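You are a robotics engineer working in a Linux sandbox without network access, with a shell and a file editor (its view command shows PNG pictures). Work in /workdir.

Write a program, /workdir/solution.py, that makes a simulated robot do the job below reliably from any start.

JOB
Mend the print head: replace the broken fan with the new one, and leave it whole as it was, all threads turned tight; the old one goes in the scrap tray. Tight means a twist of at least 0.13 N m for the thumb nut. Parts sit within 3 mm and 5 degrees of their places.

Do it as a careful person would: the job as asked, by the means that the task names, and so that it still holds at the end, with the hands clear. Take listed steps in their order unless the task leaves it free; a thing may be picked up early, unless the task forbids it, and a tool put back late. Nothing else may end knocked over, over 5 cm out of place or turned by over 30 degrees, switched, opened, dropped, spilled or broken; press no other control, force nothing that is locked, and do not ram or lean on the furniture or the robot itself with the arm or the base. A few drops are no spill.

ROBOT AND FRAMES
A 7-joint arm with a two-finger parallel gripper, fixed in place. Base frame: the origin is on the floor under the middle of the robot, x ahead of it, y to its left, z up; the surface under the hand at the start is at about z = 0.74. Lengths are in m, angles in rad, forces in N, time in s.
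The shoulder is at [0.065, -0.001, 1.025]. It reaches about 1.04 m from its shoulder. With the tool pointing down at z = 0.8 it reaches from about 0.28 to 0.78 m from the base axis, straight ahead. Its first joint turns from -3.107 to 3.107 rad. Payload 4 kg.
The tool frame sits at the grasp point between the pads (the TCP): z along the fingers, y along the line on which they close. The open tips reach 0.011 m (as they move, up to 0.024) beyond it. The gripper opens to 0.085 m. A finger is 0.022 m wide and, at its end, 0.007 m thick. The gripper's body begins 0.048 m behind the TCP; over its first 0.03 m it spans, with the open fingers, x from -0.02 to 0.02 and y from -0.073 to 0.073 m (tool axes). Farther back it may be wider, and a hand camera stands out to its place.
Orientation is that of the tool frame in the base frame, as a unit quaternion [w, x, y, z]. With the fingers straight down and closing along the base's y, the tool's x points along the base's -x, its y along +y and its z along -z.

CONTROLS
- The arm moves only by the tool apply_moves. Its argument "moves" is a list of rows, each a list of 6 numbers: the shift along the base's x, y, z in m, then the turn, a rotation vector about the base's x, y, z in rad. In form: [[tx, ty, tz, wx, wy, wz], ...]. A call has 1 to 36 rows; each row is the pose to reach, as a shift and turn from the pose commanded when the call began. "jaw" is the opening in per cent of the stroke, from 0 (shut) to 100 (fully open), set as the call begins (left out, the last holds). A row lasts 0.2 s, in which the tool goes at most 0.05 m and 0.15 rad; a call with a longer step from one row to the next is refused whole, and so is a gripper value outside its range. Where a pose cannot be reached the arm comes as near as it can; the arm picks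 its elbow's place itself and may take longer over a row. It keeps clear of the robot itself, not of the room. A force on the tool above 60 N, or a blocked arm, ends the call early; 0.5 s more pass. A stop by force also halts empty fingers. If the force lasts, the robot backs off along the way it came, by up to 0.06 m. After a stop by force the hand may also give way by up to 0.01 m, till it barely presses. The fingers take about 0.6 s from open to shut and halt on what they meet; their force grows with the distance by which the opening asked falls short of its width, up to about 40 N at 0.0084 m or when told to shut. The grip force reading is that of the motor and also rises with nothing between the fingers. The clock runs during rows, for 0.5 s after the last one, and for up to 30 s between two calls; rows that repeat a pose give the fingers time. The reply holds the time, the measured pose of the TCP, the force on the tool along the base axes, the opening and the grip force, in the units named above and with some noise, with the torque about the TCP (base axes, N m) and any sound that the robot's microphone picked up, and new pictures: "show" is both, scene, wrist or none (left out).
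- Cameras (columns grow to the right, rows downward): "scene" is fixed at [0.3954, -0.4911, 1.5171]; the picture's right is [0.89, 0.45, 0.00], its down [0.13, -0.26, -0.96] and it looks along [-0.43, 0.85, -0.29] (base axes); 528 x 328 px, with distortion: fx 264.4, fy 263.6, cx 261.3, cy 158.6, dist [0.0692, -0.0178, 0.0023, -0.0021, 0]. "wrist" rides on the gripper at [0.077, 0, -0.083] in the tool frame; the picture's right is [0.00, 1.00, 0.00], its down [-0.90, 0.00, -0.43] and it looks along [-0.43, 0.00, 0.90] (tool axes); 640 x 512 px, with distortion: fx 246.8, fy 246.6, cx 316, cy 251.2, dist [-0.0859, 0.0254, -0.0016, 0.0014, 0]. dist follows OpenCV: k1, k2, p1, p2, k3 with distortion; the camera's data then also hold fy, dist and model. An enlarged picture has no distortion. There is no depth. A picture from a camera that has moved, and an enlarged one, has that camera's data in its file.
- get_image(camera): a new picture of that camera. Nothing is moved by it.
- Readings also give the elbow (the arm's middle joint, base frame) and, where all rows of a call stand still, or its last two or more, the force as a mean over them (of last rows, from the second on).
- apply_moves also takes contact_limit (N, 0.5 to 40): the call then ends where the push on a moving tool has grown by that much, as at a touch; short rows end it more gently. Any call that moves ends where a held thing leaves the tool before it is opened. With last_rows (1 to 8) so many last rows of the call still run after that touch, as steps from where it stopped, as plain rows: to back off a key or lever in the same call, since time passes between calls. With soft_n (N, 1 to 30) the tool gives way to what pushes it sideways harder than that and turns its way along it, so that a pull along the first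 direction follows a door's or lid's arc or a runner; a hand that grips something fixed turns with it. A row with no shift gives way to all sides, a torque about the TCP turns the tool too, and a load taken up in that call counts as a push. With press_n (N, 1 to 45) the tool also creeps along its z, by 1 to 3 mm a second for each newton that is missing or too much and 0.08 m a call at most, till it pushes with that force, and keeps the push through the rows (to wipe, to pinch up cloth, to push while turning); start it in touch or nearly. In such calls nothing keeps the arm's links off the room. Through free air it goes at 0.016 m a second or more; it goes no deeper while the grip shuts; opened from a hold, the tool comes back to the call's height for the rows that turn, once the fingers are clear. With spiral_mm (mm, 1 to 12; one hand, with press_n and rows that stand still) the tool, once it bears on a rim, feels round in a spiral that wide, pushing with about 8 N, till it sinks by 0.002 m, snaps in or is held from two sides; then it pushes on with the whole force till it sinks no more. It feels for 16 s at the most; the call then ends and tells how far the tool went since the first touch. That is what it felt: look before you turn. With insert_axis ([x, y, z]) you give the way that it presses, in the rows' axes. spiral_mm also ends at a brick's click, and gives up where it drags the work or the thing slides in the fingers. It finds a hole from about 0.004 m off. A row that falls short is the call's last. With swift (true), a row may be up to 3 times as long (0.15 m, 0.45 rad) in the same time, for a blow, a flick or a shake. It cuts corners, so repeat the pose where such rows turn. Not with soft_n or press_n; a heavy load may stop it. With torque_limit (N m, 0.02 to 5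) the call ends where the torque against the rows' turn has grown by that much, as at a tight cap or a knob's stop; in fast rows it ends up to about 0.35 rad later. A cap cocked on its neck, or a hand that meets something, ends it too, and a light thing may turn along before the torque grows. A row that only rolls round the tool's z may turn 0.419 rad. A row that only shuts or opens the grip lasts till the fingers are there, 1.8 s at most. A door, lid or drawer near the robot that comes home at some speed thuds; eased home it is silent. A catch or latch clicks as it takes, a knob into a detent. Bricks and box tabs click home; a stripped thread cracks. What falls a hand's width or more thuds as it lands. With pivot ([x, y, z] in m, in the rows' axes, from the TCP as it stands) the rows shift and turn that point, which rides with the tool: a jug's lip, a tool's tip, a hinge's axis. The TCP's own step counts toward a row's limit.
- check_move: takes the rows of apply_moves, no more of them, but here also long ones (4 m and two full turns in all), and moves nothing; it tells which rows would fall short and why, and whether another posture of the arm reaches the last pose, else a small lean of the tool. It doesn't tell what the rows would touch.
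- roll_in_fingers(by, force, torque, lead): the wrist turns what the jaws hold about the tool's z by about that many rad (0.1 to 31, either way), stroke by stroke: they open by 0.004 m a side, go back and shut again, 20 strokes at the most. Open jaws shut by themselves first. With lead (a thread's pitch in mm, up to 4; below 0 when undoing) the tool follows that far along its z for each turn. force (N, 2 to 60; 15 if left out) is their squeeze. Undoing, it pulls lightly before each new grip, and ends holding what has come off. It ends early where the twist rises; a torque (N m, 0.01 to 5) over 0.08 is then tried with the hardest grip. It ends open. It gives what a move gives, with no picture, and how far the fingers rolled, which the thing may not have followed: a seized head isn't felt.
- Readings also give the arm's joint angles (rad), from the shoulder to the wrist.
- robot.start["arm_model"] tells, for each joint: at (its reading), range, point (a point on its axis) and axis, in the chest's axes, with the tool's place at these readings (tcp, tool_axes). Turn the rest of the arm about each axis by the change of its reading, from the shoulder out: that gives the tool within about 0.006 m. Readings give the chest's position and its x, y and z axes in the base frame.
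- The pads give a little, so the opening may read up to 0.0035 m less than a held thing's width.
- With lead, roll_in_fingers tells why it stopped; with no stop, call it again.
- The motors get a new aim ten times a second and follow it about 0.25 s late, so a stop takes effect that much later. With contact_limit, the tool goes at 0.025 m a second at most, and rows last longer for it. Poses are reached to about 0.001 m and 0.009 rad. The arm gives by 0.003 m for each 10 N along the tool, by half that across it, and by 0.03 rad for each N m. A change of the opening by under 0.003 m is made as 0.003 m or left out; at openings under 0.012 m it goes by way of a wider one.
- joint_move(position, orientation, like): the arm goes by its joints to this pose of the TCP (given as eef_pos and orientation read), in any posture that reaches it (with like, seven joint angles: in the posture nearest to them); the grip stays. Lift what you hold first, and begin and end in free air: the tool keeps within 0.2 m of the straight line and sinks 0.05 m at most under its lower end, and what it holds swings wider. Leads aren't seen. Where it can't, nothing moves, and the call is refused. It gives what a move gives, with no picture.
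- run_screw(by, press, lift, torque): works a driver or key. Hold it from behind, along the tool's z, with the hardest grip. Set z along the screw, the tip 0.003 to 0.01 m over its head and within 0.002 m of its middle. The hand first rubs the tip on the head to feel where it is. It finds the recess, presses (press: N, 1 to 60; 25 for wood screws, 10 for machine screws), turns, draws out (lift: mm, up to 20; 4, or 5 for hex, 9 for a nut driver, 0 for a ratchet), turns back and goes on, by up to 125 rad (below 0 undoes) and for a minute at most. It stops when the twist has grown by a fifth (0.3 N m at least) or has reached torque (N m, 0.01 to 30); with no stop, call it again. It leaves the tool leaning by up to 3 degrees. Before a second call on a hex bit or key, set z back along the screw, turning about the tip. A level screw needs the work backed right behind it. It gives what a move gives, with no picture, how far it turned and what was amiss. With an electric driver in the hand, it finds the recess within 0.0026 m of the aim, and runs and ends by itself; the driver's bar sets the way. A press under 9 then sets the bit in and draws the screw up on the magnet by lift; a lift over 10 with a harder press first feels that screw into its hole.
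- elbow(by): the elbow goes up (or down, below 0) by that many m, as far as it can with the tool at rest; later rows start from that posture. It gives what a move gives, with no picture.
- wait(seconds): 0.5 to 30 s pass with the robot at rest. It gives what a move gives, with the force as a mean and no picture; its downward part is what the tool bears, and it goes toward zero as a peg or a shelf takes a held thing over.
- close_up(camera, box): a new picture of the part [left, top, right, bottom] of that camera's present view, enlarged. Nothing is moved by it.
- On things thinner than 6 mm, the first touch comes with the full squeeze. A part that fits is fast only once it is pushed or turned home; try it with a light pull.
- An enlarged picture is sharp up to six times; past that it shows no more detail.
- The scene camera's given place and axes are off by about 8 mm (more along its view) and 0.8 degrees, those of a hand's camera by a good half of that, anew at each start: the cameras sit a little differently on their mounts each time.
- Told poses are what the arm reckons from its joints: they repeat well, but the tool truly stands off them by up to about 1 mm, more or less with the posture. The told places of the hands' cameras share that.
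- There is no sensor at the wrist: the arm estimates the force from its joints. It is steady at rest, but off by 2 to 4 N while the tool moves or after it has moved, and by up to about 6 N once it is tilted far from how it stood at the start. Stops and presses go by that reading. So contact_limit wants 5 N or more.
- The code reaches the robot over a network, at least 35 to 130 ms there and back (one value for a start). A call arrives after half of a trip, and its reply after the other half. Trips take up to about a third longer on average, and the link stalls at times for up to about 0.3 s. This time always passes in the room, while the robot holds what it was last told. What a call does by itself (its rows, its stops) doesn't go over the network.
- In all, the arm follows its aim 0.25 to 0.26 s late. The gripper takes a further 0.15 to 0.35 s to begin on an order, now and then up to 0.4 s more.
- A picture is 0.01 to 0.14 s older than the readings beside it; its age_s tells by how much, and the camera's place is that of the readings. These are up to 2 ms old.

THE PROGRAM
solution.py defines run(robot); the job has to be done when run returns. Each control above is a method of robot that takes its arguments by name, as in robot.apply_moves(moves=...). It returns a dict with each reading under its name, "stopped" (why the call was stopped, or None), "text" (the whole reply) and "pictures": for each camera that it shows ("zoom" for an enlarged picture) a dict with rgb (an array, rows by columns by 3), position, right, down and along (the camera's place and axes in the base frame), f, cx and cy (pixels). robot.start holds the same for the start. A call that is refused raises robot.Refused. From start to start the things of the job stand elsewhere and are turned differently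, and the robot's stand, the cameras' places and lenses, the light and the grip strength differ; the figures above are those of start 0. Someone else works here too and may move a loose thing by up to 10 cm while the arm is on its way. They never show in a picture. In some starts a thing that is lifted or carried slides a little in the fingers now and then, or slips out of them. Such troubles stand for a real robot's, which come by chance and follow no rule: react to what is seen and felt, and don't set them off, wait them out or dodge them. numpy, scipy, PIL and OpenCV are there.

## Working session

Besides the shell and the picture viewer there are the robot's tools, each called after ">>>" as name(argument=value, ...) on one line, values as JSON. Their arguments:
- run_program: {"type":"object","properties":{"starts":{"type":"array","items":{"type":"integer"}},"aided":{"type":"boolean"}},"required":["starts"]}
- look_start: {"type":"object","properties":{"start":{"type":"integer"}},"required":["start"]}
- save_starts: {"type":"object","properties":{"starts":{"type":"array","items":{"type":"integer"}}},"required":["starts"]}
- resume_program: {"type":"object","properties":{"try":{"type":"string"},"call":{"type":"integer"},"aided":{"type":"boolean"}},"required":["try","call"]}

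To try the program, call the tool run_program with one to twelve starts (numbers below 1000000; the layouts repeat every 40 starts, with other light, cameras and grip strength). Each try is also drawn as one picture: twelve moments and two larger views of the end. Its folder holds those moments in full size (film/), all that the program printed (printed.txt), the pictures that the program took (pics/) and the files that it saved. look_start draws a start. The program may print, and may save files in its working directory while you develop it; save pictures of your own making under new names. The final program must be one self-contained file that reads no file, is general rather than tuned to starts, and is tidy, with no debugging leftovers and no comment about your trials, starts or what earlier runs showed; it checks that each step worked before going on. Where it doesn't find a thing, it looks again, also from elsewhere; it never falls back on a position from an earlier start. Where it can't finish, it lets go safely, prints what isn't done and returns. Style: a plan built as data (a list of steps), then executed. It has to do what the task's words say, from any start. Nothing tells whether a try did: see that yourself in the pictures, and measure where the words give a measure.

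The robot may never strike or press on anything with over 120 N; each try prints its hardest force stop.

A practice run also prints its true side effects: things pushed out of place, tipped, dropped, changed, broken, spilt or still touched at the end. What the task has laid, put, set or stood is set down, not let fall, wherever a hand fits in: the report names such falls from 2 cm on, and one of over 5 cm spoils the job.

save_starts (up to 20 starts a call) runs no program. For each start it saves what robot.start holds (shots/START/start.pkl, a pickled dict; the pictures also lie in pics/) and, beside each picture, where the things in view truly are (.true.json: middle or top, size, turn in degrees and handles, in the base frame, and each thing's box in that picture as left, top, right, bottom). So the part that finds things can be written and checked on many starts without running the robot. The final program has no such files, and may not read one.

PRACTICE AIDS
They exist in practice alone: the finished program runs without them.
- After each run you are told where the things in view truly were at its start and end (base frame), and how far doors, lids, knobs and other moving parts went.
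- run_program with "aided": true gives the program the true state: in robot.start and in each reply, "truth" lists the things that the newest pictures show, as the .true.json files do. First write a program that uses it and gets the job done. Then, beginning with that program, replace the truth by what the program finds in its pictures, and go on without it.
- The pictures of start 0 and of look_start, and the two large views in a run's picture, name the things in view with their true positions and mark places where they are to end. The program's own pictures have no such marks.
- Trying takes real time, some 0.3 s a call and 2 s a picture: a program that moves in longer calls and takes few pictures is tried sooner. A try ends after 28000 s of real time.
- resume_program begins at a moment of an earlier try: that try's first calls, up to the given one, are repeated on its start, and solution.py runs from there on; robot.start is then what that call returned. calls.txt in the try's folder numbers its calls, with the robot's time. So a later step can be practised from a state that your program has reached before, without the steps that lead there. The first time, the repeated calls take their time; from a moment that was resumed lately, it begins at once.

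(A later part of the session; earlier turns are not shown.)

```bash
cd /workdir && ls && cat build.sh && wc -l src/* && cat src/a_vision.py
```

```text
build.sh
dev
pics
runs
shots
solution.py
src
start0
#!/bin/bash
# build.sh final | debug
cd /workdir; cat src/a_vision.py src/b_arm.py src/c_job.py > solution.py
[ "$1" = final ] || cat src/z_debug.py $2 >> solution.py
python3 -c "import solution" && wc -l solution.py
  356 src/a_vision.py
  212 src/b_arm.py
  657 src/c_job.py
   61 src/z_debug.py
 1286 total
"""Replaces the print head's broken fan with the new one.

Everything is found with the wrist camera, by fitting the outlines of the parts
to its pictures. The job itself is the list PLAN at the end of the file.

A part's frame has its origin in the middle of its underside. The head's frame
has its origin on the bench under the fan, with y toward the motor. The hand's
frame sits at the TCP, with z up along the fingers and x away from the camera.
"""
from collections import namedtuple

import cv2
import numpy as np
from scipy import ndimage
from scipy.optimize import least_squares
from scipy.spatial.transform import Rotation

MM = 1e-3
QUARTER = np.pi / 2
UP = np.array([0.0, 0.0, 1.0])
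BENCH_HEIGHT = 0.74


class Trouble(Exception):
    """An attempt went wrong in a way that another attempt may mend."""


class Failure(Exception):
    """The job cannot go on."""


# ---------------------------------------------------------------- geometry

def rotation(vector):
    return cv2.Rodrigues(np.asarray(vector, float))[0]


def nearest(angle, to, period=2 * np.pi):
    """The angle, shifted by whole periods to lie nearest to another."""
    return angle + period * round((to - angle) / period)


def apart(a, b):
    """Horizontal distance between points."""
    return np.linalg.norm((np.asarray(a) - b)[..., :2], axis=-1)


def grid(xs, ys, zs=(0.0,)):
    return np.stack(np.meshgrid(xs, ys, zs, indexing="ij"), -1).reshape(-1, 3)


def spread(half, step):
    count = int(round(half / step))
    return np.arange(-count, count + 1) * step


class Pose:
    def __init__(self, p, R):
        self.p, self.R = np.array(p, float), R

    @classmethod
    def of(cls, x=0.0, y=0.0, z=0.0, yaw=0.0, pitch=0.0, roll=0.0):
        return cls([x, y, z], Rotation.from_euler("ZYX", [yaw, pitch, roll]).as_matrix())

    @property
    def yaw(self):
        return np.arctan2(-self.R[0, 1], self.R[1, 1])

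    @property
    def tilt(self):
        return np.arccos(np.clip(self.R[2, 2], -1, 1))

    def __call__(self, points):
        return np.asarray(points) @ self.R.T + self.p

    def __mul__(self, other):
        return Pose(self(other.p), self.R @ other.R)

    def local(self, points):
        return (np.asarray(points) - self.p) @ self.R

    def inverse(self):
        return Pose(-self.p @ self.R, self.R.T)

    def shifted(self, shift):
        return Pose(self.p + shift, self.R)

    def raised(self, height):
        return self.shifted(UP * height)

    def turned(self, vector, about):
        R = rotation(vector)
        return Pose(about + R @ (self.p - about), R @ self.R)

    def nudged(self, twist):
        """Shifted and turned a little along and about its own axes."""
        return self * Pose(twist[:3], rotation(twist[3:]))


def behind(eye, points, boxes):
    """Which points the boxes (x0, x1, y0, y1, z0, z1) hide from the eye."""
    hidden = np.zeros(len(points), bool)
    rays = eye - points
    rays[abs(rays) < 1e-9] = 1e-9
    for box in boxes:
        a, b = (box[0::2] - points) / rays, (box[1::2] - points) / rays
        enter, leave = np.minimum(a, b).max(1), np.maximum(a, b).min(1)
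        hidden |= (enter < leave) & (enter < 1) & (leave > 0.004)
    return hidden


# ------------------------------------------------------------------ shapes

# Directions in log colour in which a thing exceeds its surroundings.
DARK = np.array([-0.5, -0.5, -0.5])
TEAL = np.array([-0.7, 0.7, 0.0])
RED = np.array([1.0, -1.0, 0.0])
WARM = np.array([0.7, 0.0, -0.7])

# A convex piece of a shape; face is 1 or -1 if it shows only from above or from below.
Piece = namedtuple("Piece", "corners cue samples face")
Shape = namedtuple("Shape", "pieces centre radius symmetry cue")


def slab(x0, x1, y0, y1, rounding, levels, cue, samples, face=0):
    """A prism on a rounded rectangle, given in mm."""
    angles = (np.arange(32) + 0.5) * np.pi / 16
    cos, sin = np.cos(angles), np.sin(angles)
    x = np.where(cos > 0, x1 - rounding, x0 + rounding) + 1.004 * rounding * cos
    y = np.where(sin > 0, y1 - rounding, y0 + rounding) + 1.004 * rounding * sin
    corners = np.vstack([np.c_[x, y, np.full(32, z)] for z in levels])
    return Piece(corners * MM, cue, samples, face)


def disc(x, y, r, levels, cue, samples, face=0):
    return slab(x - r, x + r, y - r, y + r, r, levels, cue, samples, face)


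def holes(level, face):
    return [disc(x, y, 2.4, [level], DARK, 8, face) for x in (-20, 20) for y in (-20, 20)]


HEAD = Shape(
    [slab(-75.2, 75.2, -75.1, 90.2, 8, [0.5, 16], WARM, 80),
     slab(-39.9, 39.9, -34.9, 79.9, 6, [20.5, 23], RED, 70),
     *[disc(x, y, 3.9, [19.5, 21], -WARM, 10) for x in (-63, 63) for y in (-62.8, 78)],
     *[disc(x, y, 2.7, [25, 26], DARK, 10) for x in (-33, 33) for y in (-27, 70)]],
    np.array([0, 7.5, 18]) * MM, 90 * MM, 1, WARM)
TRAY = Shape([slab(-65, 65, -55, 55, 7, [1, 27], RED, 100)], UP * 14 * MM, 65 * MM, 2, RED)
NUT = Shape(
    [disc(0, 0, 9.74, [4, 13], DARK, 48), disc(0, 0, 2.4, [13.2], DARK, 14, 1)],
    UP * 8 * MM, 10 * MM, 0, DARK)
GUARD = Shape(
    [slab(-25.4, 25.4, -25.4, 25.4, 3.5, [0.8, 4], TEAL, 100)],
    UP * 3 * MM, 28 * MM, 4, TEAL)
NEW_FAN = Shape(
    [slab(-25, 25, -25, 25, 3.4, [0.6, 15], DARK, 72),
     disc(0, 0, 9.56, [15], -DARK, 28, 1), *holes(15, 1)],
    UP * 7.5 * MM, 28 * MM, 4, DARK)
OLD_FAN = Shape(
    [disc(0, 0, 22.5, [15], DARK, 40, 1), disc(0, 0, 9.56, [15], -DARK, 28, 1), *holes(15, 1)],
    UP * 7.5 * MM, 28 * MM, 4, WARM)

# The tall parts of the head, which hide its board and plate: fan stack, motor, hot end.
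HEAD_BOXES = np.array([[-26, 26, -26, 26, 27, 63], [-22, 22, 36, 80, 27, 48],
                       [-12, 12, -54, -26, 27, 44], [-30, -10, -30, -10, 64, 76],
                       [10, 30, 10, 30, 64, 76]]) * MM


def tip_depth(width):
    """How far the fingertips reach beyond the TCP at an opening."""
    return np.interp(width, [0.021, 0.036, 0.051, 0.068, 0.085],
                     [0.0239, 0.0228, 0.0205, 0.0166, 0.0108])


def hand_boxes(width):
    """The gripper as boxes in the hand's frame."""
    y, z = width / 2, -tip_depth(width)
    left = np.array([[-0.0115, 0.0115, y + 0.001, y + 0.008, z, z + 0.04],
                     [-0.009, 0.009, y + 0.007, y + 0.018, z + 0.004, z + 0.04],
                     [-0.02, 0.02, y + 0.001, y + 0.035, z + 0.036, 0.08]])
    right = left[:, [0, 1, 3, 2, 4, 5]] * [1, 1, -1, -1, 1, 1]
    return np.vstack([left, right, [[-0.03, 0.04, -0.045, 0.045, 0.045, 0.2]]])


# ------------------------------------------------------------------ vision

class View:
    """A picture, its camera, and the things (pose, boxes) that block its sight."""

    def __init__(self, picture, mount, blockers):
        u, _, vt = np.linalg.svd(np.c_[picture["right"], picture["down"], picture["along"]])
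        self.told = Pose(picture["position"], u @ vt)
        self.camera = self.told.nudged(mount)
        self.focal = np.array([picture["f"], picture.get("fy", picture["f"])])
        self.middle = np.array([picture["cx"], picture["cy"]])
        self.distortion = np.array(picture.get("dist", np.zeros(5)), float)
        self.image = cv2.GaussianBlur(np.log(picture["rgb"].astype(np.float32) + 12), (0, 0), 0.8)
        self.size = np.array(self.image.shape[1::-1])
        self.blockers = blockers

    def project(self, points):
        q = self.camera.local(points)
        depth = np.maximum(q[..., 2], 1e-3)
        x, y = q[..., 0] / depth, q[..., 1] / depth
        k1, k2, p1, p2, k3 = self.distortion
        r2 = np.minimum(x * x + y * y, 5.0)
        radial = 1 + r2 * (k1 + r2 * (k2 + r2 * k3))
        u = x * radial + 2 * p1 * x * y + p2 * (r2 + 2 * x * x)
        v = y * radial + 2 * p2 * x * y + p1 * (r2 + 2 * y * y)
        return np.stack([u, v], -1) * self.focal + self.middle

    def scale(self, point):
        """Pixels per metre at a point."""
        return self.focal[0] / max(self.camera.local(point)[2], 0.03)

    def sees(self, points):
        pixels = self.project(points)
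        seen = (pixels > 3).all(1) & (pixels < self.size - 4).all(1)
        for pose, boxes in self.blockers:
            seen[seen] = ~behind(pose.local(self.camera.p), pose.local(points[seen]), boxes)
        return seen

    def colours(self, pixels):
        flat = pixels.reshape(-1, 2).astype(np.float32)
        rows = np.pad(flat, ((0, -len(flat) % 1024), (0, 0))).reshape(-1, 1024, 2)
        values = cv2.remap(self.image, rows, None, cv2.INTER_LINEAR,
                           borderMode=cv2.BORDER_REPLICATE)
        return values.reshape(-1, 3)[:len(flat)].reshape(*pixels.shape[:-1], 3)


def outline(view, shape, pose):
    """Visible points of a shape's outline, their outward normals in the picture, their cues."""
    eye = pose.local(view.camera.p)
    parts = [np.zeros((0, 8))]
    for corners, cue, samples, face in shape.pieces:
        sight = eye - corners.mean(0)
        if face and face * sight[2] < 0.3 * np.linalg.norm(sight):
            continue
        pixels = view.project(pose(corners))
        loop = cv2.convexHull(pixels.astype(np.float32), returnPoints=False)[:, 0]
        loop = np.r_[loop, loop[0]]
        sides = np.diff(pixels[loop], axis=0)
        lengths = np.linalg.norm(sides, axis=1) + 1e-9
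        ends = np.cumsum(lengths)
        along = (np.arange(samples) + 0.5) / samples * ends[-1]
        k = np.searchsorted(ends, along)
        back = ((ends[k] - along) / lengths[k])[:, None]
        points = corners[loop[k + 1]] * (1 - back) + corners[loop[k]] * back
        normals = sides[k][:, ::-1] * [1, -1] / lengths[k, None]
        parts.append(np.c_[points, normals, np.tile(cue, (samples, 1))])
    table = np.vstack(parts)
    table = table[view.sees(pose(table[:, :3]))]
    return table[:, :3], table[:, 3:5], table[:, 5:]


def search_step(shape):
    return 2 * MM + shape.radius / 20


def seek(view, shape, poses, shifts):
    """Among the poses, each with all shifts, the one whose outline has most contrast."""
    best = (-1.0, poses[0])
    least = 0.4 * sum(piece.samples for piece in shape.pieces)
    for pose in poses:
        points, normals, cues = outline(view, shape, pose)
        if len(points) < 8:
            continue
        gap = normals * max(1.5, 0.7 * search_step(shape) * view.scale(pose.p))
        pixels = view.project(pose(points) + shifts[:, None])
        contrast = ((view.colours(pixels - gap) - view.colours(pixels + gap)) * cues).sum(-1)
        scores = np.clip(contrast, -0.1, 0.35).sum(1) / max(len(points), least)
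        if scores.max() > best[0]:
            best = (scores.max(), pose.shifted(shifts[scores.argmax()]))
    return best


def find_edges(view, pixels, normals, cues, reach):
    """Offset to the best edge along each normal, and that edge's strength from 0 to 1."""
    offsets = np.arange(-reach - 2, reach + 3.0)
    lines = pixels[:, None] + offsets[:, None] * normals[:, None]
    aside = (normals[:, ::-1] * [1.2, -1.2])[:, None]
    colours = sum(view.colours(lines + k * aside) for k in (-1, 0, 1)) / 3
    profile = (colours * cues[:, None]).sum(-1)
    slope = profile[:, :-2] - profile[:, 2:]
    left, middle, right = slope[:, :-2], slope[:, 1:-1], slope[:, 2:]
    offsets = offsets[2:-2]
    merit = np.where((middle >= left) & (middle > right), middle, 0)
    k = (merit * np.exp(-0.5 * (offsets / reach) ** 2)).argmax(1)
    a, b, c, strength = (m[np.arange(len(k)), k] for m in (left, middle, right, merit))
    fraction = np.clip(0.5 * (a - c) / np.minimum(a - 2 * b + c, -1e-6), -0.5, 0.5)
    return offsets[k] + fraction, np.where(strength > 0.04, np.minimum(strength / 0.2, 1), 0)


def fit(view, shape, start, doubt, axes=np.eye(3)):
    """Refines a pose whose six doubts lie along and about the axes.

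    Returns it with the share of its outline that lies on edges of the picture.
    """
    centre = start(shape.centre)
    scale = view.scale(centre)

    def posed(x):
        twist = x * doubt
        return start.turned(axes @ twist[3:], centre).shifted(axes @ twist[:3])

    x = np.zeros(6)
    for narrowing in (1.2, 0.8, 0.5, 0.3, 0.25, 0.25):
        reach = max(2, int(narrowing * search_step(shape) * scale))
        points, normals, cues = outline(view, shape, posed(x))
        if len(points) < 12:
            return start, 0.0
        pixels = view.project(posed(x)(points))
        offsets, strength = find_edges(view, pixels, normals, cues, reach)
        edges = pixels + normals * offsets[:, None]

        def misses(x):
            return ((view.project(posed(x)(points)) - edges) * normals).sum(1)

        miss = misses(x)
        slopes = np.column_stack([(misses(x + 0.01 * e) - miss) / 0.01 for e in np.eye(6)])
        step, weight = np.zeros(6), strength
        for _ in range(5):
            step = np.linalg.solve(slopes.T * weight @ slopes + np.eye(6),
                                   -slopes.T * weight @ miss - x)
            weight = strength / (1 + ((miss + slopes @ step) / max(0.8, reach / 5)) ** 2)
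        x = x + step
    agree = (abs(misses(x)) < max(1.0, 0.5 * MM * scale)) & (strength > 0.3)
    least = 0.3 * sum(piece.samples for piece in shape.pieces)
    return posed(x), agree.sum() / max(len(points), least)


def headings(shape):
    """The turns about the vertical that a search has to try."""
    if not shape.symmetry:
        return [0.0]
    return np.arange(0, 2 * np.pi / shape.symmetry, 1.3 * search_step(shape) / shape.radius)


def blobs(view, shape, level, count):
    """Places at a height where the picture shows a patch of the shape's colour and size."""
    cell = max(2.5 * MM, shape.radius / 10)
    axis = spread(0.6, cell)
    points = grid(axis, axis) + [*view.camera.p[:2], level]
    seen = view.sees(points).reshape(len(axis), -1)
    values = (view.colours(view.project(points)) @ shape.cue).reshape(seen.shape)

    def mean(radius):
        weight, total = (cv2.GaussianBlur(m.astype(np.float32), (0, 0), radius / cell)
                         for m in (seen, values * seen))
        return total / (weight + 0.02)

    response = (mean(0.55 * shape.radius) - mean(1.4 * shape.radius)) * seen
    peaks = response == ndimage.maximum_filter(response, int(1.5 * shape.radius / cell))
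    found = np.flatnonzero(peaks & (response > 0.02))
    return points[found[np.argsort(-response.ravel()[found])][:count]]
```

```bash
cd /workdir && cat src/b_arm.py
```

```text
# ------------------------------------------------------------------ motion

class Arm:
    """Moves the hand through states (x, y, z, yaw, pitch, roll) and tracks the commanded one."""

    def __init__(self, robot):
        self.robot = robot
        model = robot.start["arm_model"]
        shoulder, elbow, wrist = np.array(model["point"])[[1, 3, 5]]
        self.shoulder = shoulder + robot.start["chest position"]
        self.span = np.linalg.norm(elbow - shoulder) + np.linalg.norm(wrist - elbow) - 0.02
        self.length = np.linalg.norm(model["tcp"] - wrist)
        self.adopt(robot.start)

    @property
    def hand(self):
        w, x, y, z = self.reading["orientation"]
        tool = Rotation.from_quat([x, y, z, w]).as_matrix()
        return Pose(self.reading["eef_pos"], tool * [-1, 1, -1])

    @property
    def width(self):
        return self.reading["grip_width"]

    def adopt(self, reading):
        """Takes the measured pose of a reading for the commanded one."""
        self.reading = reading
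        hand = self.hand
        self.aim = self.state(hand, self.easy_yaw(hand.p) + reading["joint angles"][6])

    def easy_yaw(self, point):
        """The hand's yaw at which the last joint is in the middle of its range."""
        x, y, _ = point - self.shoulder
        return np.arctan2(y, x) - np.pi

    def twist(self, pose):
        """How far a pose turns the last joint from the middle of its range."""
        return abs(nearest(pose.yaw - self.easy_yaw(pose.p), 0))

    def state(self, pose, yaw_near=None):
        yaw, pitch, roll = Rotation.from_matrix(pose.R).as_euler("ZYX")
        yaw_near = self.easy_yaw(pose.p) if yaw_near is None else yaw_near
        return np.r_[pose.p, nearest(yaw, yaw_near), pitch, roll]

    def reaches(self, pose):
        return np.linalg.norm(pose(UP * self.length) - self.shoulder) < self.span

    def leaned(self, pose, pivot):
        """The pose, leaned about a point toward the robot as far as the arm's reach needs."""
        axis = np.cross(pose.p - self.shoulder, UP)
        for angle in np.arange(0, 0.8, 0.02):
            result = pose.turned(axis / np.linalg.norm(axis) * angle, pivot)
            if self.reaches(result):
                return result
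        raise Trouble("a place is out of reach")

    def send(self, states, opening=None, **options):
        """Runs one row for each state. Returns why the call was stopped, or None."""
        origin = Pose.of(*self.aim)
        rows = []
        for pose in (Pose.of(*state) for state in states):
            turn = Rotation.from_matrix(pose.R @ origin.R.T).as_rotvec()
            rows.append(np.r_[pose.p - origin.p, turn].round(6).tolist())
        if opening is not None:
            options["jaw"] = min(100.0, opening / 0.085 * 100)
        self.reading = self.robot.apply_moves(moves=rows, **options)
        self.aim = np.array(states[-1])
        stopped = self.reading["stopped"]
        error = self.state(self.hand, self.aim[3]) - self.aim
        if not stopped and (np.linalg.norm(error[:3]) > 0.008 or abs(error[3:]).max() > 0.08):
            stopped = "the arm fell short"
        if stopped:
            self.adopt(self.reading)
        return stopped

    def follow(self, waypoints, step=0.04, **options):
        """Goes through the states in straight lines. Returns why it stopped, or None."""
        states, last = [], self.aim
        for goal in waypoints:
            change = goal - last
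            rows = max(np.linalg.norm(change[:3]) / step, np.linalg.norm(change[3:]) / 0.13)
            if rows > 1e-3:
                states += list(np.linspace(last, goal, int(np.ceil(rows)) + 1)[1:])
                last = goal
        states.append(last)
        calls = int(np.ceil(max(len(states) / 36, np.ptp(np.array(states)[:, 3]) / 2.2)))
        for part in np.array_split(states, calls):
            stopped = self.send(part, **options)
            if stopped:
                return stopped
        return None

    def fly(self, waypoints, **options):
        """A move through free air, after which the commanded pose is trimmed."""
        stopped = self.follow(waypoints, **options)
        if stopped:
            raise Trouble(stopped)
        error = self.state(self.hand, self.aim[3]) - self.aim
        self.aim = self.aim + error * (0.8 if np.linalg.norm(error[:3]) > 1.2 * MM else 0.4)

    def go(self, pose, **options):
        self.fly([self.state(pose)], **options)

    def rise(self, height):
        self.fly([self.aim + [0, 0, height, 0, 0, 0]], step=0.015)

    def settle(self, pose):
        """Goes to a nearby pose as exactly as the joints allow."""
        for _ in range(4):
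            self.go(pose, step=0.02)
            if apart(self.hand.p, pose.p) < 0.4 * MM and abs(self.hand.p[2] - pose.p[2]) < 0.8 * MM:
                break

    def feel(self, shift, force, step=0.004):
        """Moves slowly until the shift is made or something resists. Tells if it did."""
        stopped = self.follow([self.aim + np.r_[shift, 0, 0, 0]], step, contact_limit=force)
        if stopped and "force" not in stopped:
            raise Trouble(stopped)
        return bool(stopped)

    def jaw(self, opening):
        self.send([self.aim] * 2, opening)

    def raise_elbow(self):
        self.adopt(self.robot.elbow(by=0.4))


class Eye:
    """The wrist camera with the correction of its mount."""

    def __init__(self, robot, arm):
        self.robot, self.arm = robot, arm
        self.mount = np.zeros(6)
        self.first = View(robot.start["pictures"]["wrist"], self.mount, [])
        self.first_hand = arm.hand

    def view(self, picture, blockers):
        hand = (self.arm.hand, hand_boxes(self.arm.width))
        return View(picture, self.mount, [hand, *blockers])

    def wide(self, blockers=()):
        return self.view(self.robot.get_image(camera="wrist")["pictures"]["wrist"], blockers)

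    def zoom(self, point, radius, blockers=()):
        """An enlarged picture of what lies within a radius of a point."""
        as_at_first = self.first_hand(self.arm.hand.local(point))
        size = self.first.size
        half = size / 2 * np.clip(2.2 * radius * self.first.scale(as_at_first) / size[1], 0.17, 1)
        middle = np.clip(self.first.project(as_at_first), half, size - half)
        box = [int(edge) for edge in np.r_[middle - half, middle + half]]
        return self.view(self.robot.close_up(camera="wrist", box=box)["pictures"]["zoom"], blockers)

    def calibrate(self, sightings, head):
        """Fits the mount and the head's pose to pairs (told camera, head as the camera saw it)."""
        marks = np.array([[20, 20, 70], [-20, -20, 70], [0, 0, 20]]) * MM
        level = Pose.of(*head.p[:2], BENCH_HEIGHT, head.yaw)
        doubts = np.array([6, 6, 6, 12, 12, 12, 50, 50, 2, 2, 2, 100])

        def misses(x):
            truth = level.nudged(x[6:] * MM)(marks)
            return np.array([(told.nudged(x[:6] * MM) * seen)(marks) - truth
                             for told, seen in sightings]).ravel() / MM

        x = least_squares(lambda x: np.r_[misses(x) / 0.4, x / doubts], np.zeros(12)).x
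        self.mount = x[:6] * MM
        return level.nudged(x[6:] * MM), abs(misses(x)).max() * MM


class Bench:
    """A plan of the bench round the head, made from wide pictures: where the mat is bare."""

    CELL = 0.004

    def __init__(self, head, views):
        self.head = head
        self.axis = spread(0.7, self.CELL)
        local = grid(self.axis, self.axis)
        self.points = head(local)
        off_board = np.max(abs(local - HEAD.centre)[:, :2] - [0.075, 0.083], axis=1)
        border = (off_board > 0.02) & (off_board < 0.05)
        self.mat = np.median(np.vstack([
            view.colours(view.project(self.points[border & view.sees(self.points)]))
            for view in views]), axis=0)
        bare = np.any([self.shows_mat(view, self.points) & view.sees(self.points)
                       for view in views], axis=0)
        square = (len(self.axis), -1)
        labels, _ = ndimage.label(ndimage.median_filter(bare.reshape(square), 3))
        counts = np.bincount(labels.ravel()[border], minlength=2)
        self.bare = labels == counts[1:].argmax() + 1
        land = ndimage.binary_fill_holes(self.bare | (off_board < 0.03).reshape(square))
        self.room = ndimage.distance_transform_edt(self.bare) * self.CELL
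        self.inland = (ndimage.distance_transform_edt(land)
                       - ndimage.distance_transform_edt(~land)) * self.CELL

    def shows_mat(self, view, points):
        change = view.colours(view.project(points)) - self.mat
        brightness = change.mean(1)
        hue = np.linalg.norm(change - brightness[:, None], axis=1)
        return (hue < 0.13) & (brightness > -0.7) & (brightness < 0.6)

    def read(self, layer, points):
        cells = np.round((self.head.local(points)[..., :2] - self.axis[0]) / self.CELL)
        i, j = np.clip(cells, 0, len(self.axis) - 1).astype(int).T
        return layer[i, j]

    def halves(self):
        """The middles of the two halves of the bare mat, the one with the head first."""
        points = self.points[self.bare.ravel()]
        order = np.argsort(apart(points, self.head.p))
        return [np.median(half, axis=0) for half in np.array_split(points[order], 2)]
```

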